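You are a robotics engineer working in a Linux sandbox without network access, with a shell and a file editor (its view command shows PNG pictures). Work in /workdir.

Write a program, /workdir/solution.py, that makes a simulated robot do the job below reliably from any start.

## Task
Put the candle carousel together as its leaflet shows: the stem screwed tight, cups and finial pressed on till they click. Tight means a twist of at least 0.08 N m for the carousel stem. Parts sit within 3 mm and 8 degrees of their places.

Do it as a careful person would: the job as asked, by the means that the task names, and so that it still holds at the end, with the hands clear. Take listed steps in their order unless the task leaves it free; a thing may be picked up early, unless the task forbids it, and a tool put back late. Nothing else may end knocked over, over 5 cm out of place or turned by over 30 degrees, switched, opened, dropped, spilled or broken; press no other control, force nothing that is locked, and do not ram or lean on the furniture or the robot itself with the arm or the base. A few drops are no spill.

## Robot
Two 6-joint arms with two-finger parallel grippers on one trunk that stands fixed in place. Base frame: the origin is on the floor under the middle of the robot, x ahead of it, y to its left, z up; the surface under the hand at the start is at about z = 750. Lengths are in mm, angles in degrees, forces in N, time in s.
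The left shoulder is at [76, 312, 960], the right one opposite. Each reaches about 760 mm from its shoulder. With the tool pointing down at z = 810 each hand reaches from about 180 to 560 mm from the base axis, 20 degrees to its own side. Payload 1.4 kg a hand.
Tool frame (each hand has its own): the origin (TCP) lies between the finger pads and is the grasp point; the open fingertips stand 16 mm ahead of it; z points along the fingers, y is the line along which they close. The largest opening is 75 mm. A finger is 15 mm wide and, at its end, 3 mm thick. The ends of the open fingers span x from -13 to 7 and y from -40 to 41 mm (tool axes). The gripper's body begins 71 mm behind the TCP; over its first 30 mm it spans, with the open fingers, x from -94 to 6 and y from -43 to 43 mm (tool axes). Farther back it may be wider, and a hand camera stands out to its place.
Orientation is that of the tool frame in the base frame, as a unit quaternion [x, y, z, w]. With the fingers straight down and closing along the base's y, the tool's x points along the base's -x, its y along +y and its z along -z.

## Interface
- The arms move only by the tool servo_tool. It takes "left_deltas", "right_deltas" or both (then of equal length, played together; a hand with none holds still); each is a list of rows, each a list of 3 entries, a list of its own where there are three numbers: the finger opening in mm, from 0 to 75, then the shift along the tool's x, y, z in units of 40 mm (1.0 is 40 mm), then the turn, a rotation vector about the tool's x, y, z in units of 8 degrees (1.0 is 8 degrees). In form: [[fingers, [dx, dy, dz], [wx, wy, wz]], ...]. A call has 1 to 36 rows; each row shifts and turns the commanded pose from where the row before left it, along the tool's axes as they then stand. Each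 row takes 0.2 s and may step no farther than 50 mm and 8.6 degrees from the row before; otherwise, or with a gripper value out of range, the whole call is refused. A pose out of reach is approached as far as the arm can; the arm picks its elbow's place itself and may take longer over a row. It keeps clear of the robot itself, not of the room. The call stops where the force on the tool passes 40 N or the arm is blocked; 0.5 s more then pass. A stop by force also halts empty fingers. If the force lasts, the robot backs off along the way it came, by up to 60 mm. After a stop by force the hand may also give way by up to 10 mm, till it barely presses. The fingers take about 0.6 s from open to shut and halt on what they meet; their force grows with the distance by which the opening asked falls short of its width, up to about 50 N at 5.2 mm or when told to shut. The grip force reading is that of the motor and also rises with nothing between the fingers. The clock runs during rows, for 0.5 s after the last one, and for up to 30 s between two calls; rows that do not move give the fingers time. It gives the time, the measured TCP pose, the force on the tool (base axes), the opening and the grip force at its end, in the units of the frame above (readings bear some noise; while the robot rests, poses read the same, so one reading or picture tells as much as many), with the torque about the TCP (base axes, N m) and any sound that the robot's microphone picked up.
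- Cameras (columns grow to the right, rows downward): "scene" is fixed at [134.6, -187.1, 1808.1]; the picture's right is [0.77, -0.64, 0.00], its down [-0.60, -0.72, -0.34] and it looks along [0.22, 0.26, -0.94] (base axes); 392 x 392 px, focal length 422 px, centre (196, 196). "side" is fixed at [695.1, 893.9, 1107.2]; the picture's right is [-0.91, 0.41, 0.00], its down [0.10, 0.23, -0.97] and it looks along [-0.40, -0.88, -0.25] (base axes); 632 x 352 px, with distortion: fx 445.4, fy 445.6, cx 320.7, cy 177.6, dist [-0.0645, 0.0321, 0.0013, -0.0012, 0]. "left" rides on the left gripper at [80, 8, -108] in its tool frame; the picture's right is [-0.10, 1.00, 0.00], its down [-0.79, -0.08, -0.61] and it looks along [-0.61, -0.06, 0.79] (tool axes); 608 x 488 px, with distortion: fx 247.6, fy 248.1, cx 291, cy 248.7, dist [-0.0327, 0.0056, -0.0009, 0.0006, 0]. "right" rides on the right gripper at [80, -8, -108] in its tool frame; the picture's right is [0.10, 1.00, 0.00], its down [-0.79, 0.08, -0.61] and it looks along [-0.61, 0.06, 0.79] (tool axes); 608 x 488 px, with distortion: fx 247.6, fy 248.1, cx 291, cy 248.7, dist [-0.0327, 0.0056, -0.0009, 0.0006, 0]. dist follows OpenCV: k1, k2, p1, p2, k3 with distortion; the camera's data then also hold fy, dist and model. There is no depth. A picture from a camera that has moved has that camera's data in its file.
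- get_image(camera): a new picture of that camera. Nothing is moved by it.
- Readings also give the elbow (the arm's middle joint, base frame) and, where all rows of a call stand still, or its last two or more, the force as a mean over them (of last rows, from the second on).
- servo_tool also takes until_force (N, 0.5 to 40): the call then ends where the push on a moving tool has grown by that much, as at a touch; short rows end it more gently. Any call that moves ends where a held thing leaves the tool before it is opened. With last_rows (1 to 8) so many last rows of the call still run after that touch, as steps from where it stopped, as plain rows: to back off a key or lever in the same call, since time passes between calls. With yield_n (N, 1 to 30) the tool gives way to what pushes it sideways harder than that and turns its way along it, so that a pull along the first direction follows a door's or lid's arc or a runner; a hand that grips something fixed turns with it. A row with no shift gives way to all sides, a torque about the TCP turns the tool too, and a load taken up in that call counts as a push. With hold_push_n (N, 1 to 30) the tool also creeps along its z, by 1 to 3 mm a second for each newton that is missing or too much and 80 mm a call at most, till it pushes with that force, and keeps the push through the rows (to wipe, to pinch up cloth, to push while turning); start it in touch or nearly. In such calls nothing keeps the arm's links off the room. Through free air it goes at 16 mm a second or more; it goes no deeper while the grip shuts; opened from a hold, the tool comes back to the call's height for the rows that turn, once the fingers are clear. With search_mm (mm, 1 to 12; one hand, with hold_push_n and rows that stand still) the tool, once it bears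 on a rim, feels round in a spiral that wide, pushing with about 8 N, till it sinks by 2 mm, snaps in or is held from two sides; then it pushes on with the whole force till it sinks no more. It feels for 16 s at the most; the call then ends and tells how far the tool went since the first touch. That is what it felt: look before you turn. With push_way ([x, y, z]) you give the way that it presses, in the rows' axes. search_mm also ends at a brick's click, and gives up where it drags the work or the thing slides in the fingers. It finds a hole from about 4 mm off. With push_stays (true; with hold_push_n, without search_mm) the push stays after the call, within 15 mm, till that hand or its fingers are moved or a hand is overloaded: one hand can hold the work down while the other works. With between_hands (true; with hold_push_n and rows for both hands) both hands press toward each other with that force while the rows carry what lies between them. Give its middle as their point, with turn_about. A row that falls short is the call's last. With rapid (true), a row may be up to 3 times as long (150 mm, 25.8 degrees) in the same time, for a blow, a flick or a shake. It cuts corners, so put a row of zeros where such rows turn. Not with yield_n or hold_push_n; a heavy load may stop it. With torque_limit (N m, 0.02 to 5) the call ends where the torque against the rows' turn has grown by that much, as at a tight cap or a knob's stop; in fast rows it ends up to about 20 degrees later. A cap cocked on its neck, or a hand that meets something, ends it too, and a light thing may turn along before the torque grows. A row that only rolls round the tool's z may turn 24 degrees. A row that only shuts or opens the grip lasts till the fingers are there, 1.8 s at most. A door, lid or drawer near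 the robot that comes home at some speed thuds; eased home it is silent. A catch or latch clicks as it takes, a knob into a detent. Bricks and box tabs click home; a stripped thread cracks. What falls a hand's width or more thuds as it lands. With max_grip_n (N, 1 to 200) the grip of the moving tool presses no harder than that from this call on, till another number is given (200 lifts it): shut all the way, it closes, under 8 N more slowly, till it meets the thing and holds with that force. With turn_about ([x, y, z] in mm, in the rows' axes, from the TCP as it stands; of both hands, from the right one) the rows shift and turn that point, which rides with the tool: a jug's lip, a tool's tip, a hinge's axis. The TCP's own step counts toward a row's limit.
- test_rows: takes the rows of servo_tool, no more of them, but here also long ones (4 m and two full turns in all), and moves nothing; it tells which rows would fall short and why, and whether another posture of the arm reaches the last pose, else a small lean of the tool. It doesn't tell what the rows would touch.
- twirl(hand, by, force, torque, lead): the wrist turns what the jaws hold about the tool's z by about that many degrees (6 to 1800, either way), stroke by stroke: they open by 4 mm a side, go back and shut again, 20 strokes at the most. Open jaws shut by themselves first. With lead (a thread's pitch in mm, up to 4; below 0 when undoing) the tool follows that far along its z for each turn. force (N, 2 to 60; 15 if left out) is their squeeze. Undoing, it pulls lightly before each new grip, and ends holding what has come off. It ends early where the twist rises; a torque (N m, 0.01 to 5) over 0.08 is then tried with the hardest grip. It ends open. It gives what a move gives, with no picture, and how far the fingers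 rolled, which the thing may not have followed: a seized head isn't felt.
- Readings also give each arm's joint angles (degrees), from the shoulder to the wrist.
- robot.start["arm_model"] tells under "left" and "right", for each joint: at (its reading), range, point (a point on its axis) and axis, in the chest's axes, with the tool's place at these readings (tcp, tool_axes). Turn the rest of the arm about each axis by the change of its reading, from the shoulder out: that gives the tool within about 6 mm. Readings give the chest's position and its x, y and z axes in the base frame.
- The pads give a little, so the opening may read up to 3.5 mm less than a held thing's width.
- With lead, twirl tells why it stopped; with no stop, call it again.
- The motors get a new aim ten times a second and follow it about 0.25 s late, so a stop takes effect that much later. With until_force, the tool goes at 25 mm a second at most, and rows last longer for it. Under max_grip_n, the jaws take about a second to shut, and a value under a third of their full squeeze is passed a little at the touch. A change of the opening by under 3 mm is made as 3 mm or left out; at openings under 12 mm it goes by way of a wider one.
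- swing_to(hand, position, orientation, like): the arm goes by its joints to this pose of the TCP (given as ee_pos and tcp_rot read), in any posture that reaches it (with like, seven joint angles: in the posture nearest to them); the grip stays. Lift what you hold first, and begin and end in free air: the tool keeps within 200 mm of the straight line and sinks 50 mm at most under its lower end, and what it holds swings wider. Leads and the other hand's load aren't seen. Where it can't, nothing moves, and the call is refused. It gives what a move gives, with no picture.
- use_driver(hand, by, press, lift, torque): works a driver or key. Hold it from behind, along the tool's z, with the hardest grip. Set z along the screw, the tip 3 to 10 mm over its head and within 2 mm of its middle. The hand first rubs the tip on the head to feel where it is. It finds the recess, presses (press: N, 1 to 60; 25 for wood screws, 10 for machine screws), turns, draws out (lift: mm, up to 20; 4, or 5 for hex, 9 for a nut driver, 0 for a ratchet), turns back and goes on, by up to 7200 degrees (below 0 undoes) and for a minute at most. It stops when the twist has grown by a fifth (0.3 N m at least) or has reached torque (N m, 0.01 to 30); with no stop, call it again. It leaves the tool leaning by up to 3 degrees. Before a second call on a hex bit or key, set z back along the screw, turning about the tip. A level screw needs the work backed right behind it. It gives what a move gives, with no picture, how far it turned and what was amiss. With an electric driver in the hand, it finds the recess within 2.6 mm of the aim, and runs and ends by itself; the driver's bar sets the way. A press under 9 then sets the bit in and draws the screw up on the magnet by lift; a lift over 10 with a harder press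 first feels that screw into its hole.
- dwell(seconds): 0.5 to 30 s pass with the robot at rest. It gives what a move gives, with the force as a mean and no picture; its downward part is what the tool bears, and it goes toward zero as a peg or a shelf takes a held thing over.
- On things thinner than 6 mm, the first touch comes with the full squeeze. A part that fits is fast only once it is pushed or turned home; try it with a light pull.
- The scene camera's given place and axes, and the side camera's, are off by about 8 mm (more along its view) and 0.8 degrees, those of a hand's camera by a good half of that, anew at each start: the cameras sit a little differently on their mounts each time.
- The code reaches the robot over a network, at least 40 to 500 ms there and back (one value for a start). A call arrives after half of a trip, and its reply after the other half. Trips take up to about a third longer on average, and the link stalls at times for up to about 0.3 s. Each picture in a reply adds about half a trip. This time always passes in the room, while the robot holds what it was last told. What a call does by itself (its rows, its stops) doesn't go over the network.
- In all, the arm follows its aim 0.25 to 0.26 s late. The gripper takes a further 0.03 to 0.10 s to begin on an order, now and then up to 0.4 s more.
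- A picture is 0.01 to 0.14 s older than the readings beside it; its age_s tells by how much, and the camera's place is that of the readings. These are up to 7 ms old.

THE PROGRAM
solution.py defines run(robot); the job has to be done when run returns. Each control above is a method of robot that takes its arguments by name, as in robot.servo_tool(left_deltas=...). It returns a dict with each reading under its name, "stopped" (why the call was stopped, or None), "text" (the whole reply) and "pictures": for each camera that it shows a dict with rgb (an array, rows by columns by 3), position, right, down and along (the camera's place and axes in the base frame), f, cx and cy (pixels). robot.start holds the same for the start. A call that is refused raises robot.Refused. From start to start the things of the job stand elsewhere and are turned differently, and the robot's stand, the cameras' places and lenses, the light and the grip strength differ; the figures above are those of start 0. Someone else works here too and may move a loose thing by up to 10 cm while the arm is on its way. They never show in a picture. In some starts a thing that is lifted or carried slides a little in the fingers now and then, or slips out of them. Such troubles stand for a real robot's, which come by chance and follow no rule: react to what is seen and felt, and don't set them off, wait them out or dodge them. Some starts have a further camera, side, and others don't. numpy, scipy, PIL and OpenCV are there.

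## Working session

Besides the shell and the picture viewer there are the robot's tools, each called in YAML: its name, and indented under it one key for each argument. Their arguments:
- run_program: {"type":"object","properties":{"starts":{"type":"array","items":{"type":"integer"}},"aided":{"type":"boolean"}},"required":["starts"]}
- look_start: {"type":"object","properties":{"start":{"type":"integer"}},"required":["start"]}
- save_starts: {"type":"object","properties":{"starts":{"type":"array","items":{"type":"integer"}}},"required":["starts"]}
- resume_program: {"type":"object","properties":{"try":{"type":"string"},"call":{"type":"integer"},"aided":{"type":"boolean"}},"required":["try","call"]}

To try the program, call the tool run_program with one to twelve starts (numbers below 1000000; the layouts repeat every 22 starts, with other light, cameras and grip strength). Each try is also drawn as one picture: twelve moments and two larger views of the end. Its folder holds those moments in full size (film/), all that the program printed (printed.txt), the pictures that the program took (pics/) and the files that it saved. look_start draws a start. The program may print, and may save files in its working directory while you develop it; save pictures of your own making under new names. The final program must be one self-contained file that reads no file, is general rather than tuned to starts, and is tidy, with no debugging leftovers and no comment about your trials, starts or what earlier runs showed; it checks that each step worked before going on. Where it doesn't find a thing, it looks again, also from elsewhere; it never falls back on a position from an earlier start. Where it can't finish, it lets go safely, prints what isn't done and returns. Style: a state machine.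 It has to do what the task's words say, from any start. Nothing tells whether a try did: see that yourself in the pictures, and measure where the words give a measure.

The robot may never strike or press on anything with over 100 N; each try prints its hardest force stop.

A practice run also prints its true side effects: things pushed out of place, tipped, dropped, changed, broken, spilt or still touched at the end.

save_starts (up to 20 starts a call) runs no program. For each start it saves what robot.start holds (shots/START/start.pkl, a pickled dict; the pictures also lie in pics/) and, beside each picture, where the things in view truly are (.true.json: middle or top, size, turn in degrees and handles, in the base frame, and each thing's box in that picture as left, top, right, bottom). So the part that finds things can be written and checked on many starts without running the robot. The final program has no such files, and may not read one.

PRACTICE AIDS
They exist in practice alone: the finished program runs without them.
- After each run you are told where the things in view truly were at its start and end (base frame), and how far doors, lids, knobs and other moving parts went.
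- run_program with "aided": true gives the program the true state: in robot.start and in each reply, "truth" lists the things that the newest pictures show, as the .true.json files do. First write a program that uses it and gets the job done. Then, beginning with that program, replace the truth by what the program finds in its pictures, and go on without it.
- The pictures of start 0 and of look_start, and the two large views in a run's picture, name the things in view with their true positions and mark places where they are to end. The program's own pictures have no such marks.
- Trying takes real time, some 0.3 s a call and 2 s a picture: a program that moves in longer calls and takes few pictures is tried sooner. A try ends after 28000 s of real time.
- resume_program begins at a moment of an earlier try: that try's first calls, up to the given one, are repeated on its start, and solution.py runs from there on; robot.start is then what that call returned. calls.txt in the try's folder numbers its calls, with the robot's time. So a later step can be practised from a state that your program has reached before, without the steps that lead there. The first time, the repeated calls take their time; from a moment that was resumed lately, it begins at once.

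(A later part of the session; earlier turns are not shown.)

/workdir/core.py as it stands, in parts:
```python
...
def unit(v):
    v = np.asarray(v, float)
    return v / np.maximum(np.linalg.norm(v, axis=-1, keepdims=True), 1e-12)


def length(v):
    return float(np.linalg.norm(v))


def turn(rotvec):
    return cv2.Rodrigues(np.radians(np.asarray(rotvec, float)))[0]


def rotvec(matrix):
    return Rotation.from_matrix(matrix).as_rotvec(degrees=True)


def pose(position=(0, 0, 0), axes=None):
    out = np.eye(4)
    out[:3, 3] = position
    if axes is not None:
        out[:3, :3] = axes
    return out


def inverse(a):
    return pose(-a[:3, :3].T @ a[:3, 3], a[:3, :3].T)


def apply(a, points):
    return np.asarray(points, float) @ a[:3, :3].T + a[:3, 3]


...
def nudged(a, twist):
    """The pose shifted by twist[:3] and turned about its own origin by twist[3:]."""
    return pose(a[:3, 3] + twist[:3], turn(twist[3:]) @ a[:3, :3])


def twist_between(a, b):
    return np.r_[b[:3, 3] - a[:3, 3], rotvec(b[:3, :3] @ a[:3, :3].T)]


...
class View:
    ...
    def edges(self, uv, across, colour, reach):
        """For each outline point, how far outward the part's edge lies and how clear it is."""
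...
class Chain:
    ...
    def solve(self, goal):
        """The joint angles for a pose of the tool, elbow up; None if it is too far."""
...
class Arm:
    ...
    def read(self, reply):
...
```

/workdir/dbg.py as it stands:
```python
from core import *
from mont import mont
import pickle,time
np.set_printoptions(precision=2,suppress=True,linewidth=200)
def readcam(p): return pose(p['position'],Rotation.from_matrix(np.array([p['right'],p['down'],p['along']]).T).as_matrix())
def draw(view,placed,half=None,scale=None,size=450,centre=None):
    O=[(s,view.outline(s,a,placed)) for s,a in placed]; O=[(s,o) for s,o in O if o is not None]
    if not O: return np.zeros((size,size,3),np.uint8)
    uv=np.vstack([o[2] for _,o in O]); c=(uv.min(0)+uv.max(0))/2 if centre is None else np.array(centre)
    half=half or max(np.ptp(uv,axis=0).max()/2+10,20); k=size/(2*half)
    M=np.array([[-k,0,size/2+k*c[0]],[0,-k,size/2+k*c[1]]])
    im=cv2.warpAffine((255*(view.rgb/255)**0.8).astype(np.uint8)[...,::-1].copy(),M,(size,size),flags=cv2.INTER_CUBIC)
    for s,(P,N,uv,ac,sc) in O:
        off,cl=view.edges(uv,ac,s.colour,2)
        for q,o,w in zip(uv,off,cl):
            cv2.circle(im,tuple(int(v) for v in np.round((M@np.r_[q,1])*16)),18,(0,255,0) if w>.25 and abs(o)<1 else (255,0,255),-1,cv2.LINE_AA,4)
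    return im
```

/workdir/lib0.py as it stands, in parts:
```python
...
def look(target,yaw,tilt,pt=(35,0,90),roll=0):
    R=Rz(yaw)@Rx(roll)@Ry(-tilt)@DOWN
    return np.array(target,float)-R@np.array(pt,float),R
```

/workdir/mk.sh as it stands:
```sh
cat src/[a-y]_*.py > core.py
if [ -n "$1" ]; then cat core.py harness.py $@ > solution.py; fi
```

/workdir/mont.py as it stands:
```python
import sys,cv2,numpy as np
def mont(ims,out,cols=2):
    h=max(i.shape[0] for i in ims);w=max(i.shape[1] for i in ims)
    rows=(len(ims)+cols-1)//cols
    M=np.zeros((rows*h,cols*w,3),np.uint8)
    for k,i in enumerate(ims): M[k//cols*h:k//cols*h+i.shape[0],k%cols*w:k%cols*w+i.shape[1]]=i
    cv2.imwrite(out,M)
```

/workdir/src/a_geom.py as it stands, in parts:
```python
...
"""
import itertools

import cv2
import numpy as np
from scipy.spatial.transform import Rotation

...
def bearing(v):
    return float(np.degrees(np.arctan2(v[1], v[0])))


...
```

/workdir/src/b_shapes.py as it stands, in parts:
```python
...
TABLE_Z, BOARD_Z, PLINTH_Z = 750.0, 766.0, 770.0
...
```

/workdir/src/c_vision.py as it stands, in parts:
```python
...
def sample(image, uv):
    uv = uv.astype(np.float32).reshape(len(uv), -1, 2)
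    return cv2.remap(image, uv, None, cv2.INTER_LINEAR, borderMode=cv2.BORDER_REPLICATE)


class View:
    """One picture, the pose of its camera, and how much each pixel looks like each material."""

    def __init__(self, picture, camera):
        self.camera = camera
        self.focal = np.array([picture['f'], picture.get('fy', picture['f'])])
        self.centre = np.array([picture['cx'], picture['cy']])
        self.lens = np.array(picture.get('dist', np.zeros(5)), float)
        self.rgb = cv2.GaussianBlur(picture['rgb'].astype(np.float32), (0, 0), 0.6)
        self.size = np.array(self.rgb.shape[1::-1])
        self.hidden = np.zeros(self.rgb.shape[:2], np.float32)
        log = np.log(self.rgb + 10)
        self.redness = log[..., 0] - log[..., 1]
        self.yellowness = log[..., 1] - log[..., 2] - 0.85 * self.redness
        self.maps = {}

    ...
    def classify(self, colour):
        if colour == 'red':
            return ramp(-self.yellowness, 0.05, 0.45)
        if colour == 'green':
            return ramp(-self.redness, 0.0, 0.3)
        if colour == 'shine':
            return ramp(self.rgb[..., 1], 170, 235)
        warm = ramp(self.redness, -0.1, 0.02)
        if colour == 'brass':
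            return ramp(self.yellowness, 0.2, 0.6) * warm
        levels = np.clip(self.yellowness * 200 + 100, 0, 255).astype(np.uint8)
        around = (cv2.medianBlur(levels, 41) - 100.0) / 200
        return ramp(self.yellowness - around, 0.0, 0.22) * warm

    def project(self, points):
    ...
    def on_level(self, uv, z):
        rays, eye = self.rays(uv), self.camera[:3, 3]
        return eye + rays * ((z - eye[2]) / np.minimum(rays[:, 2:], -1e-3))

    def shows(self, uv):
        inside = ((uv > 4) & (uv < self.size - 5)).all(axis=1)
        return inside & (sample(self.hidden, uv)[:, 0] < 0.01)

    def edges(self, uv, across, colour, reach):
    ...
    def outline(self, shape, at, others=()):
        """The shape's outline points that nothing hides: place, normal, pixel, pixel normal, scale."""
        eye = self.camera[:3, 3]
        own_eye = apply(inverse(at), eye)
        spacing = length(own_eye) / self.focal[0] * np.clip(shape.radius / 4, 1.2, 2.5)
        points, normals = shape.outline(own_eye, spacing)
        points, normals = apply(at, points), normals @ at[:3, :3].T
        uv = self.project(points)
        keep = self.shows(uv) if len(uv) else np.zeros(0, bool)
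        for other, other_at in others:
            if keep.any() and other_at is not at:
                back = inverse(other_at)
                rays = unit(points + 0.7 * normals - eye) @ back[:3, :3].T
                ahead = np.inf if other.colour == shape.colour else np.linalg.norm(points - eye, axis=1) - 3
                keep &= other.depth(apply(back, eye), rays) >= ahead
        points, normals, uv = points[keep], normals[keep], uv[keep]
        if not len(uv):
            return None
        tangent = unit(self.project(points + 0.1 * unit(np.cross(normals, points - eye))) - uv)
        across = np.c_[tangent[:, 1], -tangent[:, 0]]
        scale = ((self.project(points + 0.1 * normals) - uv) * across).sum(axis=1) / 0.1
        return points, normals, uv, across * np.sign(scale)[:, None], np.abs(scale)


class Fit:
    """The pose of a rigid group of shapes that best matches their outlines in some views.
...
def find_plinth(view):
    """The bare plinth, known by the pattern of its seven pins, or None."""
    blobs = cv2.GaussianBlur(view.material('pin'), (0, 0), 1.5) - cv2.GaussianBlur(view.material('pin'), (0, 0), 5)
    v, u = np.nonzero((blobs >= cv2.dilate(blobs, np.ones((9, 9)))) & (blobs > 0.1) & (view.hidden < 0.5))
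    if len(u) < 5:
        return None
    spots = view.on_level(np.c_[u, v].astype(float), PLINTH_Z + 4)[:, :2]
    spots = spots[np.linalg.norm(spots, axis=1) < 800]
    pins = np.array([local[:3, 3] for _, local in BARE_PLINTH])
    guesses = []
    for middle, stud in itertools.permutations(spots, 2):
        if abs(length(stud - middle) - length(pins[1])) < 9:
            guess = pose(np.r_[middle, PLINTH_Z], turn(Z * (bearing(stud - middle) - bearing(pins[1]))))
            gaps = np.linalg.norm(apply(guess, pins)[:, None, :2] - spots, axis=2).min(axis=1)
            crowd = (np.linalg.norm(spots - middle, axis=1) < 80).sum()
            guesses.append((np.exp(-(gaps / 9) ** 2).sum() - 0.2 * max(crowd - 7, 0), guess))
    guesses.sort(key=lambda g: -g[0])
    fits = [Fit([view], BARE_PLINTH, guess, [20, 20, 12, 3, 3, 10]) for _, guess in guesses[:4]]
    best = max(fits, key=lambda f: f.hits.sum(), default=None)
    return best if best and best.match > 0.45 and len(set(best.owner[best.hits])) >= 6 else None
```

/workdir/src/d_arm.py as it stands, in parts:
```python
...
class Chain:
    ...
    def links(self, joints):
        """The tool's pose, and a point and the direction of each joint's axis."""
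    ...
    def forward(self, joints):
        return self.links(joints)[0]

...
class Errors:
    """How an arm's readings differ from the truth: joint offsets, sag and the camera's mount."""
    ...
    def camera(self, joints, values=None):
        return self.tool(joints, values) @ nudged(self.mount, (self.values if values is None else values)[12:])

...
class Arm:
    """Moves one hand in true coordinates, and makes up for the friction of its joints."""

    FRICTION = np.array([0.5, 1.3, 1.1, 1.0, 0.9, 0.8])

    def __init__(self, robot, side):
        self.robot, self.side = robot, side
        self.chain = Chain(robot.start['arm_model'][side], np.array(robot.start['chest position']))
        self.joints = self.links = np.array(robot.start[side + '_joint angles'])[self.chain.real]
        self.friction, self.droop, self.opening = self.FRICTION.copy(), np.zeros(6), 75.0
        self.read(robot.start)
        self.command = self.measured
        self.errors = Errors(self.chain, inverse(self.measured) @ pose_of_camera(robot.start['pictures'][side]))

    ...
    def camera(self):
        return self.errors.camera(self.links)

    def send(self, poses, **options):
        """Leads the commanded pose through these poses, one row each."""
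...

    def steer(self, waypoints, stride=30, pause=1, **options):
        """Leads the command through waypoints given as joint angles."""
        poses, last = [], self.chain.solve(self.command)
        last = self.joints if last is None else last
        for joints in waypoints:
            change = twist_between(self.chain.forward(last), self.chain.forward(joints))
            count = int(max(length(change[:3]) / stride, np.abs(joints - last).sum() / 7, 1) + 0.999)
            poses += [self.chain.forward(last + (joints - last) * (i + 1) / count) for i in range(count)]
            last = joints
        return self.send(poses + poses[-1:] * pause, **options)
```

```bash
cd /workdir && cat runs/011_start3/out.txt | cut -c1-400 | head -40; python - <<'E'
import pickle,numpy as np
np.set_printoptions(precision=2,suppress=True,linewidth=200)
L=pickle.load(open('/workdir/runs/011_start3/log.pkl','rb'))
for side,x in(('left',480),('left',420),('right',480)):
    M=[l for l in L if l[0]==side and l[1]==x]
    G,Q,C,Q1,Q2=[np.array([l[i] for l in M]) for i in range(4,9)]
    print(side,x)
    for j in range(6):
        mv=Q1[:,j]-Q[:,j]; lag=C[:,j]-Q1[:,j]
        up=mv>0.12; dn=mv<-0.12; st=~up&~dn
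        print(j,'up n%d lag %.2f±%.2f'%(up.sum(),lag[up].mean(),lag[up].std()),'dn n%d %.2f±%.2f'%(dn.sum(),lag[dn].mean(),lag[dn].std()),'stuck range %.2f %.2f'%(lag[st].min(),lag[st].max()),'creep %.2f'%np.abs(Q2-Q1)[2::3,j].mean())
M=[l for l in L if l[0]=='left' and l[1]==480][:21]
for l in M: print(l[3],'cmd-q',(l[6]-l[5]),'moved',l[7]-l[5])
E
```

```text
every row is in reach ['stopped', 'text', 'every row is in reach', 'pictures']
left hand would fall short: row 1 (row 1: joint 2 at its end (1 is at the shoulder); short by 7.0 mm and 0.0 degrees; no clear posture reaches the last pose from here; it does with the tool turned by [10.0, -11.0, 0.0] degrees about the base axes) [[ -0.77  -0.64  -0.   420.  ]
 [ -0.64   0.77  -0.   249.99]
 [  0.    -0.    -1.   980.  ]
 [  0.     0.     0.     1.  ]]

swing err [ 0.2 -2.5 -2.6  0.   1.3  0.9]
after dither [-1.1 -1.  -4.6 -0.1  1.2  0.3]
every row is in reach ['stopped', 'text', 'every row is in reach', 'pictures']
right hand would fall short: row 1 (row 1: joint 2 at its end (1 is at the shoulder); short by 6.0 mm and 0.0 degrees; no clear posture reaches the last pose from here; it does with the tool turned by [1.0, -15.0, 0.0] degrees about the base axes) [[  -0.77    0.64   -0.    420.  ]
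 [   0.64    0.77   -0.   -250.05]
 [  -0.     -0.     -1.    980.  ]
 [   0.      0.      0.      1.  ]]

swing err [-0.6 -1.7 -3.8 -0.2  1.3  0.9]
after dither [-3.  -0.6 -5.7 -0.4  1.7 -0.3]
left 480
0 up n17 lag 0.25±0.22 dn n18 -0.41±0.09 stuck range -0.07 0.55 creep 0.02
1 up n6 lag 0.90±0.50 dn n10 -1.64±0.30 stuck range -2.19 0.05 creep 0.05
2 up n15 lag 0.59±0.62 dn n20 -0.94±0.46 stuck range -1.74 0.04 creep 0.08
3 up n15 lag 0.80±0.38 dn n12 -0.67±0.33 stuck range -0.10 1.37 creep 0.08
4 up n18 lag 0.75±0.25 dn n18 -0.58±0.41 stuck range -0.12 0.11 creep 0.02
5 up n10 lag 0.64±0.28 dn n11 -0.75±0.15 stuck range -1.08 0.90 creep 0.04
left 420
0 up n15 lag 0.35±0.23 dn n12 -0.33±0.18 stuck range -0.65 0.62 creep 0.01
1 up n6 lag 0.26±1.03 dn n7 -1.52±0.18 stuck range -2.02 0.03 creep 0.03
2 up n18 lag 0.88±0.22 dn n17 -0.83±0.35 stuck range -1.23 1.27 creep 0.08
3 up n17 lag 0.71±0.33 dn n16 -0.84±0.19 stuck range -1.15 0.10 creep 0.06
4 up n13 lag 0.70±0.26 dn n14 -0.78±0.29 stuck range -0.96 0.94 creep 0.01
5 up n10 lag 0.75±0.16 dn n12 -0.79±0.11 stuck range -0.91 0.83 creep 0.02
right 480
0 up n16 lag 0.27±0.12 dn n20 -0.36±0.07 stuck range -0.10 0.02 creep 0.03
1 up n9 lag 1.32±0.12 dn n5 -1.57±0.28 stuck range -1.98 1.49 creep 0.04
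2 up n16 lag 0.87±0.26 dn n14 -0.78±0.36 stuck range -1.40 0.08 creep 0.07
3 up n11 lag 0.88±0.22 dn n17 -1.01±0.22 stuck range -1.29 1.18 creep 0.07
4 up n17 lag 0.59±0.35 dn n16 -0.74±0.27 stuck range -0.95 0.10 creep 0.05
5 up n15 lag 0.48±0.27 dn n17 -0.70±0.13 stuck range -0.91 0.05 creep 0.03
0 cmd-q [ 0.67  2.94  2.26 -3.02 -1.37 -1.56] moved [ 0.12  1.69  1.71 -2.15 -0.47 -0.82]
1 cmd-q [ 0.    0.   -1.66  1.13  0.    0.  ] moved [-0.05 -0.05 -0.15  0.1   0.15  0.15]
2 cmd-q [ 0.6   0.   -1.5   0.   -1.04 -0.89] moved [ 0.05 -0.   -0.33 -0.04 -0.16 -0.03]
0 cmd-q [-0.94  0.   -1.26  2.01 -1.33  0.89] moved [-0.55  0.1  -0.24  1.   -0.7   0.1 ]
1 cmd-q [ 0.61 -1.43  1.19  0.    1.17  0.  ] moved [ 0.32 -0.1   0.51 -0.04  0.22  0.02]
2 cmd-q [-0.71  0.   -1.52  0.    0.    0.  ] moved [-0.33 -0.02 -0.08 -0.14 -0.14 -0.05]
0 cmd-q [ 0.   -1.73 -1.72  1.25  1.09 -1.19] moved [ 0.12 -0.08 -0.57  0.49  0.5  -0.1 ]
1 cmd-q [-0.58 -1.65  0.   -1.24 -1.21 -1.08] moved [-0.2  -0.   -0.04 -0.13 -0.42 -0.38]
2 cmd-q [ 0.62 -1.64  0.   -1.11  1.02  0.9 ] moved [ 0.4  -0.   -0.01 -0.16  0.36  0.12]
0 cmd-q [-0.82 -1.6   1.23 -1.25  1.26  1.42] moved [-0.36 -0.06  0.97 -0.85  0.37  0.54]
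1 cmd-q [ 0.   -1.54 -1.94  1.61  0.    0.88] moved [ 0.14  0.04 -0.38  0.53 -0.09  0.27]
2 cmd-q [-0.6  -1.58 -1.56  0.    0.   -0.98] moved [-0.18 -0.04 -0.59 -0.08 -0.05 -0.19]
0 cmd-q [-1.38 -2.3   0.    1.15 -1.33 -1.17] moved [-0.99 -0.36 -0.16  0.37 -0.56 -0.3 ]
1 cmd-q [ 0.62 -1.94  1.27 -1.21  1.02  0.  ] moved [ 0.33 -0.18  0.9  -0.7   0.16 -0.07]
2 cmd-q [-0.71 -1.76 -1.82  1.49  0.    0.  ] moved [-0.28 -0.15 -0.49  0.44  0.12  0.07]
0 cmd-q [ 2.99  1.42 -1.33  2.15  0.    0.  ] moved [ 2.91  0.49 -0.5   1.15 -0.18 -0.04]
1 cmd-q [-0.92 -1.67  1.37  0.    1.12  0.88] moved [-0.35 -0.23  0.37 -0.07  0.3   0.08]
2 cmd-q [ 0.   -1.44 -1.2   0.    0.    0.  ] moved [ 0.06  0.08 -0.22  0.12 -0.11 -0.03]
0 cmd-q [-1.94 -1.83  1.63 -2.11 -1.8  -1.44] moved [-1.61 -0.15  1.21 -1.37 -1.06 -0.82]
1 cmd-q [ 0.66 -1.68 -1.78  1.26  1.07  0.99] moved [ 0.32 -0.07 -0.04 -0.01  0.21  0.14]
2 cmd-q [-0.66 -1.61 -1.74  1.27  0.    0.  ] moved [-0.3   0.03 -0.06 -0.07 -0.04 -0.04]
```

```bash
cd /workdir && python - <<'E'
from dbg import *
ims=[]
for n in(2,17,7):
    s,data=pickle.load(open(f'runs/009_start{n}/data.pkl','rb'))
    D=[d for d in data if d['tag']=='f' and d['h']=='left']
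    for d in D:
        im=d['pic']['rgb'][::-1,::-1,::-1]; print(d['r']['left_width'])
        ims.append(cv2.resize(np.ascontiguousarray(im[0:260,140:500]),None,fx=1.6,fy=1.6,interpolation=cv2.INTER_CUBIC))
mont(ims,'v1.png',2)
E
```

```text
74.9
20.5
75.0
20.0
74.9
19.5
```

View /workdir/v1.png

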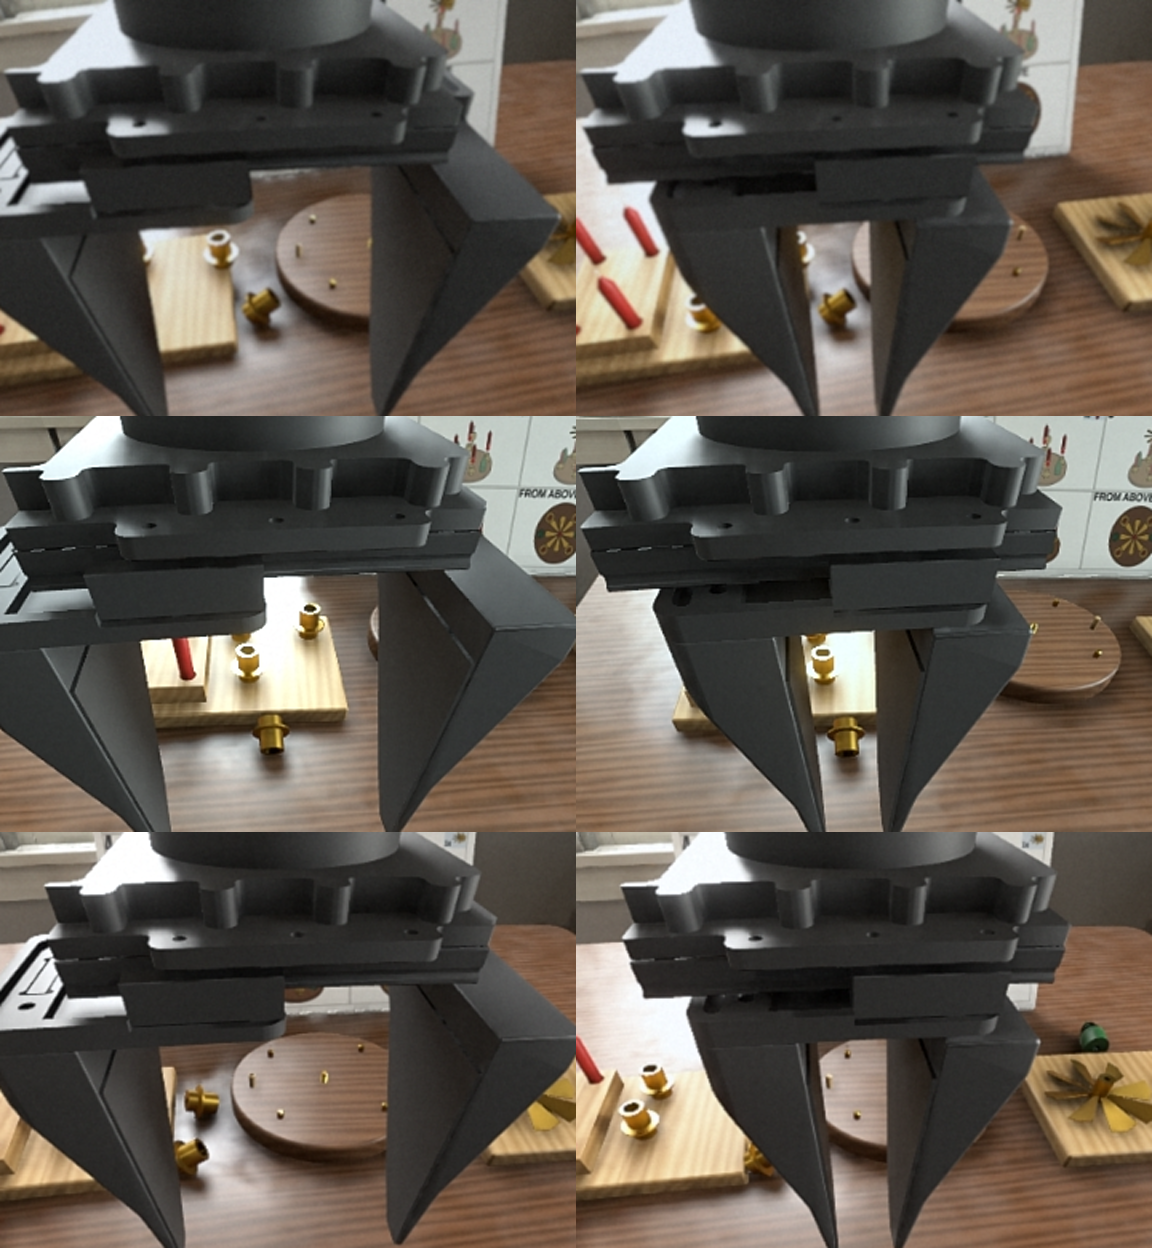

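```bash
cd /workdir && cat >> src/b_shapes.py <<'E'


class Fingers:
    """The two fingers' outline as the hand's camera sees it, in the tool frame."""

    colour, radius = 'dark', 10
    EDGE = np.array([(6, 20, -42), (6, 14, -28), (6, 8, -15), (6, 5, 0), (6, 2.6, 13), (5, 2, 16),
                     (4, 0.3, 16), (-6, 0, 15), (-12, 0, 7), (-32, 1, -23), (-48, 2, -36)], float)

    def __init__(self, width):
        self.edges = [(self.EDGE + Y * width / 2) * [1, side, 1] for side in (1, -1)]

    def depth(self, eye, rays):
        return np.full(len(rays), np.inf)

    def outline(self, eye, spacing):
        points, normals = [], []
        for side, edge in zip((1, -1), self.edges):
            for p, q in zip(edge[:-1], edge[1:]):
                count = max(int(length(q - p) / spacing), 2)
                points.append(p + (q - p) * (np.arange(count)[:, None] + 0.5) / count)
                normals.append(side * unit(np.cross(q - p, eye - points[-1])))
        return np.vstack(points), np.vstack(normals)
E
python - <<'E'
s=open('/workdir/src/c_vision.py').read()
s=s.replace("""        if colour == 'shine':""","""        if colour == 'dark':
            return -np.log(self.rgb[..., 0] + 10) - self.redness
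        if colour == 'shine':""")
open('/workdir/src/c_vision.py','w').write(s)
E
sh mk.sh; cat > t13.py <<'E'
from dbg import *
import glob
V=[]
for f in sorted(glob.glob('runs/009_start*/data.pkl')):
    s,data=pickle.load(open(f,'rb'))
    for h,sg in(('left',1),('right',-1)):
        M=pose([80,8*sg,-108],turn(rotvec(np.array([[-.1*sg,1,0],[-.79,-.08*sg,-.61],[-.61,-.06*sg,.79]]).T)))
        D=[d for d in data if d['h']==h and d['tag'] in'fs']
        V.append((f[9:16],h,[(View(d['pic'],M),d['r'][h+'_width']) for d in D]))
def fit(vs,reaches=(16,12,8,5,3,2,2)):
    return Fit([v for v,w in vs if w>70],[(Fingers(75),pose())],pose(),[5,5,5,.35,.35,.35],reaches=reaches)
if __name__=='__main__':
    ims=[]
    for n,h,vs in V:
        f=fit(vs); print(n,h,twist_between(pose(),f.pose),round(f.match,2))
        if len(ims)<6: ims+=[draw(v,[(Fingers(w),f.pose)],size=560,half=150) for v,w in vs[:2]]
    mont(ims[:4],'v1.png',2)
E
python t13.py
```

```text
start10 left [-2.15  0.28  4.18 -0.06  0.32  0.06] 0.71
start10 right [ 3.16 -3.07 -0.29  0.75  0.95 -0.19] 0.6
start12 left [-0.27 -0.91  3.47 -0.12  0.71  0.27] 0.62
start12 right [ 1.82 -0.18  6.09  0.42  1.46  0.04] 0.69
start17 left [ 5.46  2.44 -1.93  0.17  1.22  0.03] 0.69
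start17 right [-1.78 -0.88 -1.45  0.37  1.2   0.05] 0.7
start18 left [ 3.56 -4.71  4.89 -0.52  0.87  0.44] 0.74
start18 right [ 3.49 -5.61 -5.8   0.51  0.62 -0.28] 0.59
start2/ left [2.14 4.28 0.07 0.23 0.63 0.4 ] 0.71
start2/ right [-4.1  -2.93  1.94  0.53  0.88  0.06] 0.63
start21 left [-0.8  -2.93  2.15  0.02  0.82  0.26] 0.68
start21 right [ 2.87  2.85 -3.99  0.18  1.17 -0.01] 0.69
start5/ left [ 6.17 -2.25  2.65 -0.15  1.23  0.42] 0.75
start5/ right [-3.28  0.9   3.1   0.26  0.73 -0.06] 0.64
start7/ left [-0.16 -2.28 -1.36 -0.21  0.78  0.36] 0.73
start7/ right [-2.45  0.55 -0.42  0.08  0.79  0.18] 0.62
```

View /workdir/v1.png

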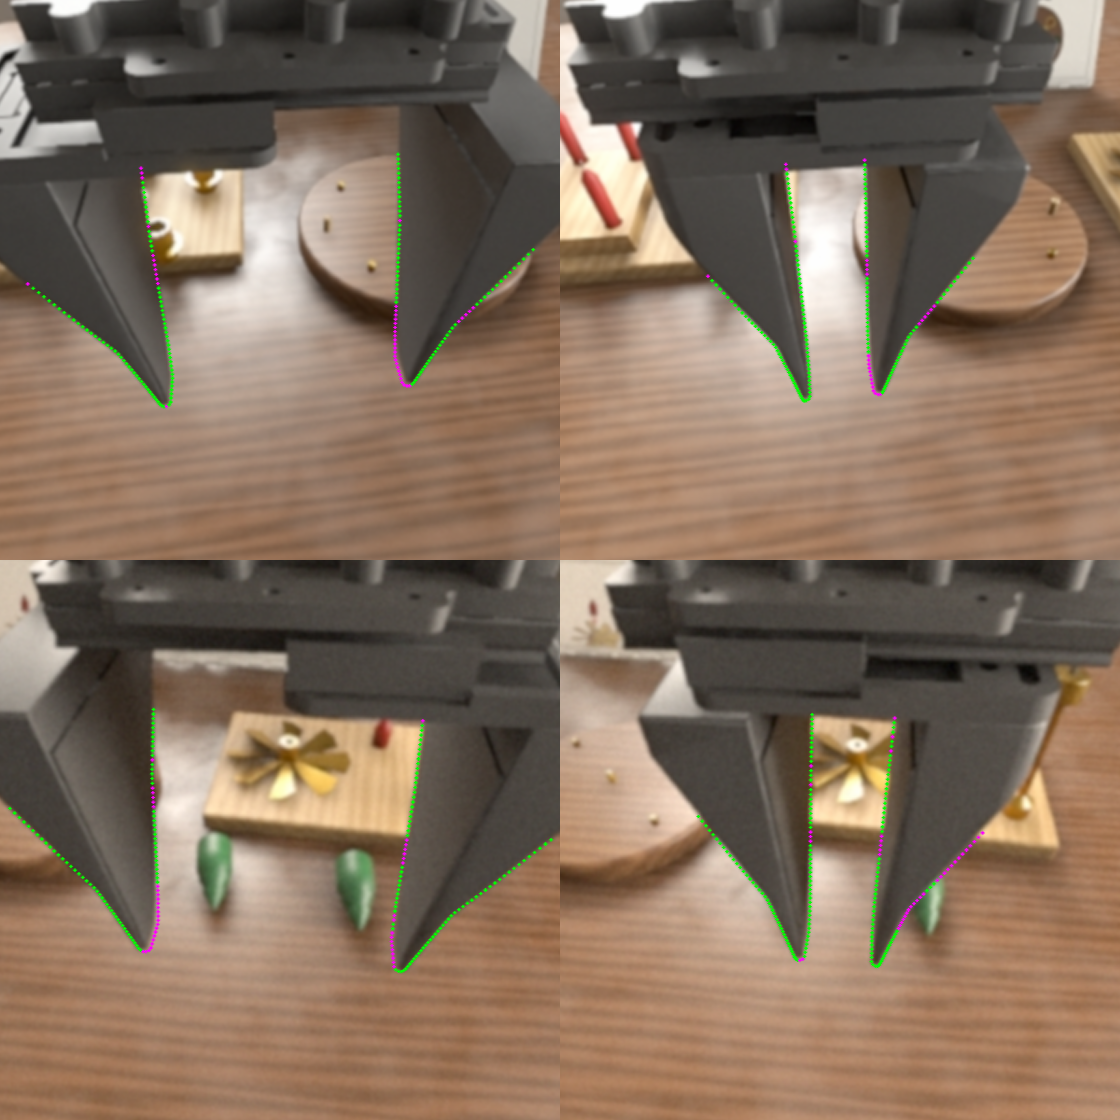

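```bash
cd /workdir && cat > t14.py <<'E'
from t13 import *
import core
E0=np.array([Fingers.EDGE,Fingers.EDGE]); E=E0.copy(); n=E.shape[1]
class Fg(Fingers):
    def __init__(s,w,sg): s.edges=[(E[int(side!=sg)]+Y*w/2)*[1,side,1] for side in(1,-1)]
P=[pose() for _ in V]; sig=np.array([4,4,4,.3,.3,.3])
for it in range(7):
    H=np.zeros((6*n,6*n)); g=np.zeros(6*n); ms=[]
    for k,(name,h,vs) in enumerate(V):
        sg=1 if h=='left' else -1
        if it==0: P[k]=fit(vs).pose
        A=[];b=[];W=[]
        for v,w in vs[:3]:
            fg=Fg(w,sg); Pt,N,uv,ac,sc=v.outline(fg,P[k]); off,cl=v.edges(uv,ac,'dark',3 if it<3 else 2)
            J=np.zeros((len(Pt),6*n+6)); L=apply(inverse(P[k]),Pt)
            for i,(p,nn) in enumerate(zip(L,N)):
                side=1 if p[1]>0 else -1; e=fg.edges[int(side<0)]; d=e[1:]-e[:-1]
                t=np.clip(((p-e[:-1])*d).sum(1)/(d*d).sum(1),0,1); j=np.argmin(np.linalg.norm(e[:-1]+t[:,None]*d-p,axis=1))
                o=3*n*int(side!=sg)+3*j; J[i,o:o+3]=(1-t[j])*nn*[1,side,1]; J[i,o+3:o+6]=t[j]*nn*[1,side,1]
            J[:,-6:-3]=N; J[:,-3:]=np.radians(np.cross(Pt-P[k][:3,3],N))
            A.append(J*sc[:,None]); b.append(off); W.append(cl/(1+(off/1.0)**2)*.5); ms.append(np.mean((cl>.25)&(np.abs(off)<1)))
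        A=np.vstack(A);b=np.concatenate(b);W=np.concatenate(W)
        hh=A.T@(A*W[:,None]); r=A.T@(W*b); hh[-6:,-6:]+=np.diag(sig**-2.); r[-6:]-=twist_between(pose(),P[k])/sig**2
        i=np.linalg.inv(hh[-6:,-6:]); H+=hh[:-6,:-6]-hh[:-6,-6:]@i@hh[-6:,:-6]; g+=r[:-6]-hh[:-6,-6:]@i@r[-6:]
        P[k]=(P[k],i,r[-6:],hh[-6:,:-6])
    s=np.tile([.7,1,.7],2*n); d=np.linalg.solve(H+np.diag(s**-2),g-(E-E0).ravel()/s**2); E+=d.reshape(E.shape)
    P=[nudged(p,i@(r-c@d)) for p,i,r,c in P]; print(np.mean(ms))
print(E.round(1).tolist())
T=np.array([twist_between(pose(),p) for p in P]); print(T,T.mean(0),T.std(0))
E
python t14.py
```

```text
0.7129469806804792
0.8464473554017239
0.8490840349512482
0.8488546173705825
0.8488626845917508
0.8484810304647891
0.8484227226484043
[[[6.3, 19.2, -42.1], [6.5, 13.2, -28.1], [6.5, 7.4, -14.6], [6.2, 5.0, 0.0], [6.3, 2.8, 12.9], [4.8, 1.9, 15.7], [4.5, 0.4, 14.8], [-5.4, 0.4, 14.2], [-12.1, 0.1, 6.4], [-33.9, 1.0, -21.3], [-48.5, 2.2, -35.5]], [[6.4, 19.2, -42.1], [6.5, 13.2, -28.1], [6.5, 7.4, -14.4], [6.3, 5.0, -0.0], [6.3, 2.7, 12.9], [4.9, 2.1, 15.7], [4.4, 0.5, 15.0], [-5.1, 0.3, 14.1], [-12.1, 0.1, 6.4], [-34.2, 0.9, -20.7], [-48.6, 2.2, -35.4]]]
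[[-1.96  0.15  3.21  0.28 -0.47 -0.02]
 [ 3.25 -2.89 -1.23  0.54  0.15 -0.05]
 [-0.63 -0.88  4.21  0.1   0.08  0.29]
 [ 1.7  -0.03  5.86  0.25  0.64  0.23]
 [ 5.52  1.85 -3.01  0.21  0.3  -0.72]
 [-1.72 -0.79 -2.49  0.17  0.22  0.14]
 [ 3.72 -4.92  3.82 -0.21  0.06  0.19]
 [ 3.6  -5.52 -6.79  0.36 -0.17 -0.24]
 [ 2.3   3.97 -1.08  0.35 -0.16  0.06]
 [-4.2  -3.    1.67  0.31  0.1  -0.14]
 [-0.85 -3.02  1.43  0.26 -0.08  0.12]
 [ 2.62  2.8  -4.58 -0.07  0.12 -0.11]
 [ 6.17 -2.44  1.51  0.15  0.29  0.23]
 [-2.76  1.31  1.46 -0.01 -0.02  0.33]
 [-0.14 -2.32 -1.94  0.15 -0.04  0.38]
 [-2.4   0.62 -1.44 -0.16 -0.15  0.21]] [ 0.89 -0.95  0.04  0.17  0.05  0.06] [3.03 2.61 3.33 0.19 0.24 0.26]
```

```bash
cd /workdir && python - <<'E'
s=open('src/b_shapes.py').read()
i=s.index("class Fingers:")
s=s[:i]+'''# ---------------------------------------------------------------- the hand

class Fingers:
    """The two fingers' outline as the hand's camera sees it, in the tool frame."""

    colour, radius = 'dark', 10
    EDGE = np.array([(6.3, 19.2, -42), (6.5, 13.2, -28), (6.5, 7.4, -14.5), (6.3, 2.8, 13), (4.9, 2, 15.7),
                     (4.5, 0.4, 15), (-5.3, 0.3, 14.2), (-12, 0.1, 6.4), (-34, 1, -21), (-48.5, 2.2, -35.5)])

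    def __init__(self, width):
        self.edges = [(self.EDGE + Y * width / 2) * [1, side, 1] for side in (1, -1)]

    def outline(self, eye, spacing):
        points, normals = [], []
        for side, edge in zip((1, -1), self.edges):
            for p, q in zip(edge[:-1], edge[1:]):
                count = max(int(length(q - p) / spacing), 2)
                points.append(p + (q - p) * (np.arange(count)[:, None] + 0.5) / count)
                normals.append(side * unit(np.cross(q - p, eye - points[-1])))
        return np.vstack(points), np.vstack(normals)


def box(xs, ys, zs):
    return np.array(list(itertools.product(xs, ys, zs)), float)


class Hand:
    """The gripper at one opening as convex pieces in the tool frame, the fingers first."""

    FINGER = [[(6.4, 16, 0, 2.5), (-6, 15, 0, 2.5), (-12, 6.5, 0, 4), (6.5, -15, 0, 7.5), (-29, -15, 0.5, 7.5)],
              [(6.5, -15, 0, 7.5), (-29, -15, 0.5, 7.5), (6.5, -56, 0, 26), (-56, -43, 2, 21), (-70, -56, 3, 26)]]

    def __init__(self, side, width):
        pieces = [np.array([(x, sign * (width / 2 + y), z) for x, z, *ys in piece for y in ys])
                  for piece in self.FINGER for sign in (1, -1)]
        half, offset = max(45, width / 2 + 26), 8 if side == 'left' else -8
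        pieces += [box((-96, 8), (-half, half), (-54, -101)), box((-74, -15), (-29, 29), (-101, -200)),
                   box((78, 112), (offset - 22, offset + 22), (-103, -140)), box((-15, 80), (-12, 12), (-118, -140))]
        self.corners, self.faces, edges = pieces, [], []
        for corners in pieces:
            hull = ConvexHull(corners)
            self.faces.append(np.unique(hull.equations.round(3), axis=0))
            for p, q in {tuple(sorted(pair)) for face in hull.simplices for pair in itertools.combinations(face, 2)}:
                edges.append(np.linspace(corners[p], corners[q], int(length(corners[q] - corners[p]) / 12) + 2))
        self.points = np.unique(np.vstack(edges).round(1), axis=0)

    def distance(self, points, pieces=slice(None)):
        """At least so far each point is from the hand; below zero inside it."""
        return np.min([(points @ f[:, :3].T + f[:, 3]).max(axis=1) for f in self.faces[pieces]], axis=0)

    def hides(self, eye, points, margin):
        """Which points the fingers or the palm hide from eye."""
        hidden = np.zeros(len(points), bool)
        for f in self.faces[:5]:
            gap, rate = f[:, :3] @ eye + f[:, 3] - margin, (points - eye) @ f[:, :3].T
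            t = -gap / np.where(np.abs(rate) < 1e-9, 1e-9, rate)
            hidden |= np.where(rate < 0, t, 0).max(axis=1) < np.where(rate > 0, t, 1).min(axis=1).clip(max=1)
        return hidden


@functools.lru_cache(maxsize=None)
def hand_at(side, width):
    return Hand(side, width)
'''
open('src/b_shapes.py','w').write(s)
s=open('src/a_geom.py').read()
s=s.replace("import itertools\n","import functools\nimport itertools\n").replace("from scipy.spatial.transform","from scipy.spatial import ConvexHull\nfrom scipy.spatial.transform")
open('src/a_geom.py','w').write(s)
s=open('src/c_vision.py').read()
s=s.replace("""    def __init__(self, picture, camera):
        self.camera = camera
""","""    def __init__(self, picture, camera, hand=None, tool=None):
        self.camera, self.hand, self.tool = camera, hand, tool
""")
s=s.replace("""        self.hidden = np.zeros(self.rgb.shape[:2], np.float32)
""","")
s=s.replace("""    def shows(self, uv):
        inside = ((uv > 4) & (uv < self.size - 5)).all(axis=1)
        return inside & (sample(self.hidden, uv)[:, 0] < 0.01)
""","""    def shows(self, points, margin=1.0):
        \"\"\"Which points are in the picture and not behind the hand.\"\"\"
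        uv = self.project(points)
        shown = ((uv > 4) & (uv < self.size - 5)).all(axis=1)
        if self.hand is not None:
            back = inverse(self.tool)
            shown &= ~self.hand.hides(apply(back, self.camera[:3, 3]), apply(back, points), margin)
        return shown
""")
s=s.replace("keep = self.shows(uv) if len(uv) else np.zeros(0, bool)","keep = self.shows(points)")
s=s.replace(" & (blobs > 0.1) & (view.hidden < 0.5))"," & (blobs > 0.1))")
s=s.replace("""    spots = view.on_level(np.c_[u, v].astype(float), PLINTH_Z + 4)[:, :2]
    spots = spots[np.linalg.norm(spots, axis=1) < 800]""","""    spots = view.on_level(np.c_[u, v].astype(float), PLINTH_Z + 4)
    spots = spots[view.shows(spots) & (np.linalg.norm(spots[:, :2], axis=1) < 800), :2]""")
open('src/c_vision.py','w').write(s)

s=open('src/d_arm.py').read()
i=s.index("    def steer(")
s=s[:i]+'''    def look(self):
        picture = self.robot.get_image(camera=self.side)['pictures'][self.side]
        return View(picture, self.camera, hand_at(self.side, round(self.width)), self.tool)

    def steer(self, waypoints, stride=30, pause=1, **options):
        """Leads the joints through waypoints, each joint's command ahead of it by its friction."""
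        path, last = [], self.links
        for joints in waypoints:
            shift = length(self.chain.forward(joints)[:3, 3] - self.chain.forward(last)[:3, 3])
            count = int(max(shift / stride, np.abs(joints - last).sum() / 7) + 1)
            path += [last + (joints - last) * (i + 1) / count for i in range(count)]
            last = joints
        aims, last, lead = [], self.links, self.chain.solve(self.command) - self.links
        for joints in path:
            share = np.clip((joints - last) / 0.1, -1, 1)
            lead = lead * (1 - np.abs(share)) + share * (self.friction + Errors.PLAY) + np.abs(share) * self.droop
            aims.append(joints + lead)
            last = joints
        return self.aim(aims, pause, **options)

    def aim(self, aims, pause=1, **options):
        """Sends the command through these joint angles, in rows that are short enough."""
        poses = [self.command]
        for goal in map(self.chain.forward, aims):
            start = poses[-1]
            change = twist_between(start, goal)
            count = int(max(length(change[:3]) / 48, length(change[3:]) / 8.4) + 1)
            poses += [nudged(start, change * (i + 1) / count) for i in range(count)]
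        return self.send(poses[1:] + poses[-1:] * pause, **options)

    def line(self, start, goal, step=20):
        """Joint angles along the straight way between two true poses."""
        change = twist_between(start, goal)
        count = int(max(length(change[:3]) / step, length(change[3:]) / 5) + 1)
        return [self.errors.joints(nudged(start, change * (i + 1) / count)) for i in range(count)]

    def slide(self, goal, step=20, **options):
        return self.steer(self.line(self.tool, goal, step), **options)

    def trim(self, point, goal, tolerance=0.6, tries=7):
        """Brings a point of the tool frame right over goal by turning the wrist's pitch and yaw alone."""
        for _ in range(tries):
            tool, origins, axes = self.chain.links(self.links)
            miss = (goal - apply(self.tool, point))[:2]
            if length(miss) < tolerance:
                break
            rates = np.radians(np.cross(axes[3:5], apply(tool, point) - origins[3:5]))[:, :2].T
            need = np.linalg.solve(rates.T @ rates + 0.1 * np.eye(2), rates.T @ miss)
            aim = self.chain.solve(self.command)
            for joint, angle, rate in zip((3, 4), need, rates.T):
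                if abs(angle) * length(rate) > 0.65 * tolerance:
                    way, lead = np.sign(angle), aim[joint] - self.joints[joint] - self.droop[joint]
                    slack = self.links[joint] + way * Errors.PLAY[joint] - self.joints[joint]
                    aim[joint] += angle + slack + way * max(0.7 * self.friction[joint] - way * lead, 0)
            self.aim([aim], pause=2)
        return length((goal - apply(self.tool, point))[:2])

    def grip(self, opening, **options):
        self.opening = float(opening)
        return self.send([self.command] * 3, **options)
'''
s=s.replace("FRICTION = np.array([0.5, 1.3, 1.1, 1.0, 0.9, 0.8])","FRICTION = np.array([0.35, 1.35, 0.95, 0.85, 0.75, 0.75])")
s=s.replace("self.FRICTION.copy(), np.zeros(6), 75.0","self.FRICTION.copy(), np.array([0, -0.25, 0, 0, 0, 0]), 75.0")
open('src/d_arm.py','w').write(s)
E
cat > src/e_calib.py <<'E'
# ---------------------------------------------------------------- calibration

class Calibration:
    """A Kalman filter over both arms' errors and the pose of the plinth."""

    NOISE = np.array([0.3, 0.3, 0.3, 0.15, 0.15, 0.1])

    def __init__(self, arms):
        self.slots = {arm.side: slice(18 * i, 18 * i + 18) for i, arm in enumerate(arms)}
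        self.arms, self.plinth = arms, None
        self.cover = np.diag(np.r_[Errors.SPREAD, Errors.SPREAD, 0, 0, 0.4, 0.05, 0.05, 0] ** 2)

    def loosen_plinth(self, shift, yaw):
        self.cover[[36, 37, 41], [36, 37, 41]] += np.array([shift, shift, yaw], float) ** 2

    def see_fingers(self, arm, views):
        """Learns the camera's mount from the open fingers in some of its pictures."""
        mount = nudged(arm.errors.mount, arm.errors.values[12:])
        views = [View(view.picture, mount) for view in views]
        fit = Fit(views, [(Fingers(75), pose())], pose(), [8, 8, 8, 0.6, 0.6, 0.6], reaches=(16, 12, 8, 5, 3, 2, 2))
        if fit.match > 0.6:
            seen = inverse(mount) @ fit.pose
            self.update(arm, fit.seen / len(views), 1.5 * self.NOISE,
                        lambda values, _: twist_between(pose(), nudged(arm.errors.mount, values[12:]) @ seen))
        return fit.match > 0.6

    def see_plinth(self, arm, view, fit):
        """Learns from a fit of the plinth in the picture that the arm has just taken."""
        if self.plinth is None:
            self.plinth = pose(np.r_[fit.pose[:2, 3], PLINTH_Z], turn(Z * bearing(fit.pose[:3, 0])))
            self.loosen_plinth(50, 20)
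        slot = self.slots[arm.side]
        self.cover[slot, slot][:6, :6] += 0.03 ** 2 * np.eye(6)
        seen = inverse(view.camera) @ fit.pose
        self.update(arm, fit.seen, self.NOISE,
                    lambda values, plinth: twist_between(plinth, arm.errors.camera(arm.links, values) @ seen))
        view.camera, view.tool = arm.camera, arm.tool

    def update(self, arm, information, noise, mismatch):
        slot, change = self.slots[arm.side], np.zeros(42)
        plinth = pose() if self.plinth is None else self.plinth
        noise = np.linalg.inv(information / 4 + 1e-4 * np.eye(6)) + np.diag(noise ** 2)
        miss = lambda d: mismatch(arm.errors.values + d[slot], nudged(plinth, d[36:]))
        for _ in range(3):
            now, rates = miss(change), np.zeros((6, 42))
            for i in [*range(slot.start, slot.stop), *range(36, 42)]:
                rates[:, i] = (miss(change + 0.01 * np.eye(42)[i]) - now) / 0.01
            gain = self.cover @ rates.T @ np.linalg.inv(rates @ self.cover @ rates.T + noise)
            change = gain @ (rates @ change - now)
        keep = np.eye(42) - gain @ rates
        self.cover = keep @ self.cover @ keep.T + gain @ noise @ gain.T
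        for each in self.arms:
            each.errors.values = each.errors.values + change[self.slots[each.side]]
        if self.plinth is not None:
            self.plinth = nudged(self.plinth, change[36:])
E
sed -i 's/self.camera, self.hand, self.tool = camera, hand, tool/self.picture, self.camera, self.hand, self.tool = picture, camera, hand, tool/' src/c_vision.py
sh mk.sh; cat > t15.py <<'E'
from dbg import *
import glob
F=pickle.load(open('fits.pkl','rb'))
for f in sorted(glob.glob('runs/009_start*/data.pkl')):
    s,data=pickle.load(open(f,'rb'))
    class R: start=s
    arms={h:Arm(R,h) for h in('left','right')}; C=Calibration(list(arms.values()))
    pl=[t for t in s['truth'] if t['name']=='carousel plinth'][0]
    for h,a in arms.items():
        C.see_fingers(a,[View(d['pic'],pose()) for d in data if d['h']==h and d['tag']=='s'])
    L=[l for l in F[f] if l['match']>.6]; np.random.default_rng(0).shuffle(L); E=[]
    for l in L:
        d=data[l['i']]; a=arms[d['h']]; a.read(d['r']); a.links=a.joints-Errors.PLAY*np.tanh((a.chain.solve(pose(*d['cmd']))-a.joints)/.3)
        class V: camera=l['cam']
        class Fi: pose=l['pose']; seen=l['seen']
        if C.plinth is not None:
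            A=a.camera@inverse(V.camera)@Fi.pose
            if A[:3,0]@C.plinth[:3,0]<0: Fi.pose=Fi.pose@pose(axes=turn(Z*180)); A=A@pose(axes=turn(Z*180))
            e=twist_between(C.plinth,A); E.append((length(e[:3]),length(e[3:5])))
        C.see_plinth(a,V,Fi)
    E=np.array(E); print(f[9:16],(C.plinth[:3,3]-pl['centre']).round(1),' '.join('%.1f'%v for v in E[:,0]),'| tilt',' '.join('%.1f'%v for v in E[:10,1]))
E
time python t15.py
```

```text
start10 [-5.9  1.   3.9] 4.5 2.6 1.4 2.7 3.1 2.9 0.9 1.2 0.8 1.2 1.2 1.0 3.0 2.1 1.6 1.6 0.3 1.2 0.9 1.4 3.6 2.4 0.8 2.5 0.9 1.2 2.5 | tilt 1.3 0.5 0.5 0.2 1.3 0.9 0.8 0.4 0.2 1.1
start12 [4.3 3.7 3.9] 5.3 1.5 2.9 1.8 0.6 2.3 1.9 1.0 1.5 2.5 1.4 | tilt 1.4 0.2 0.6 0.5 0.7 0.3 0.4 0.6 0.7 0.5
start17 [-2.8  1.8  4. ] 4.5 4.5 1.1 1.2 1.6 3.8 1.6 2.7 0.5 1.0 1.4 0.9 1.9 6.0 1.2 1.1 1.9 0.8 1.7 0.7 1.2 4.4 0.2 1.3 1.6 0.8 1.1 1.7 | tilt 3.2 0.2 0.5 0.1 0.5 0.8 0.9 0.3 0.8 0.4
start18 [-2.4  0.4  4. ] 6.2 1.3 1.9 0.6 1.6 1.1 1.0 4.7 1.3 1.2 1.8 0.8 0.4 1.7 1.6 2.2 1.4 0.8 0.7 1.7 2.8 0.5 1.7 1.1 1.5 2.8 | tilt 0.7 0.2 0.2 1.3 0.4 0.1 0.3 0.2 0.4 0.6
start2/ [-8.2 11.8  4.1] 12.6 3.3 0.8 2.4 1.6 1.8 1.2 1.4 1.5 2.8 0.9 1.9 1.5 0.6 2.0 0.6 0.8 2.4 1.7 0.7 1.4 1.2 1.2 1.9 0.3 | tilt 2.9 1.3 0.3 0.9 3.1 0.7 0.7 0.7 0.4 0.3
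start21 [ 1.3 -2.8  4. ] 10.7 2.6 0.9 2.7 0.8 0.7 1.2 0.2 1.0 0.5 1.0 1.5 5.5 1.0 1.5 0.4 1.4 0.5 1.2 1.6 2.1 0.6 1.3 1.2 0.4 1.7 0.8 | tilt 4.3 0.3 0.2 0.6 0.4 0.5 0.4 0.1 0.1 0.4
start5/ [-4.4 -3.6  4.1] 6.8 2.0 0.9 2.5 1.1 1.7 0.9 2.5 1.2 1.3 1.3 0.4 1.7 0.9 1.2 0.5 1.6 0.9 0.9 0.9 3.6 1.2 1.0 1.6 1.8 2.0 0.7 | tilt 3.4 0.8 0.3 0.8 0.8 0.3 0.3 0.6 0.3 0.4
start7/ [1.1 9.1 4. ] 8.6 2.6 1.9 6.1 1.5 0.8 1.2 1.7 0.9 1.9 1.5 1.6 2.2 1.4 1.0 0.6 2.8 1.6 1.2 1.4 3.6 1.1 0.8 0.4 0.4 0.4 2.2 | tilt 1.0 0.5 0.1 2.3 0.7 0.5 0.2 1.1 0.3 0.6
real	0m6.632s
user	0m6.642s
sys	0m0.154s
```

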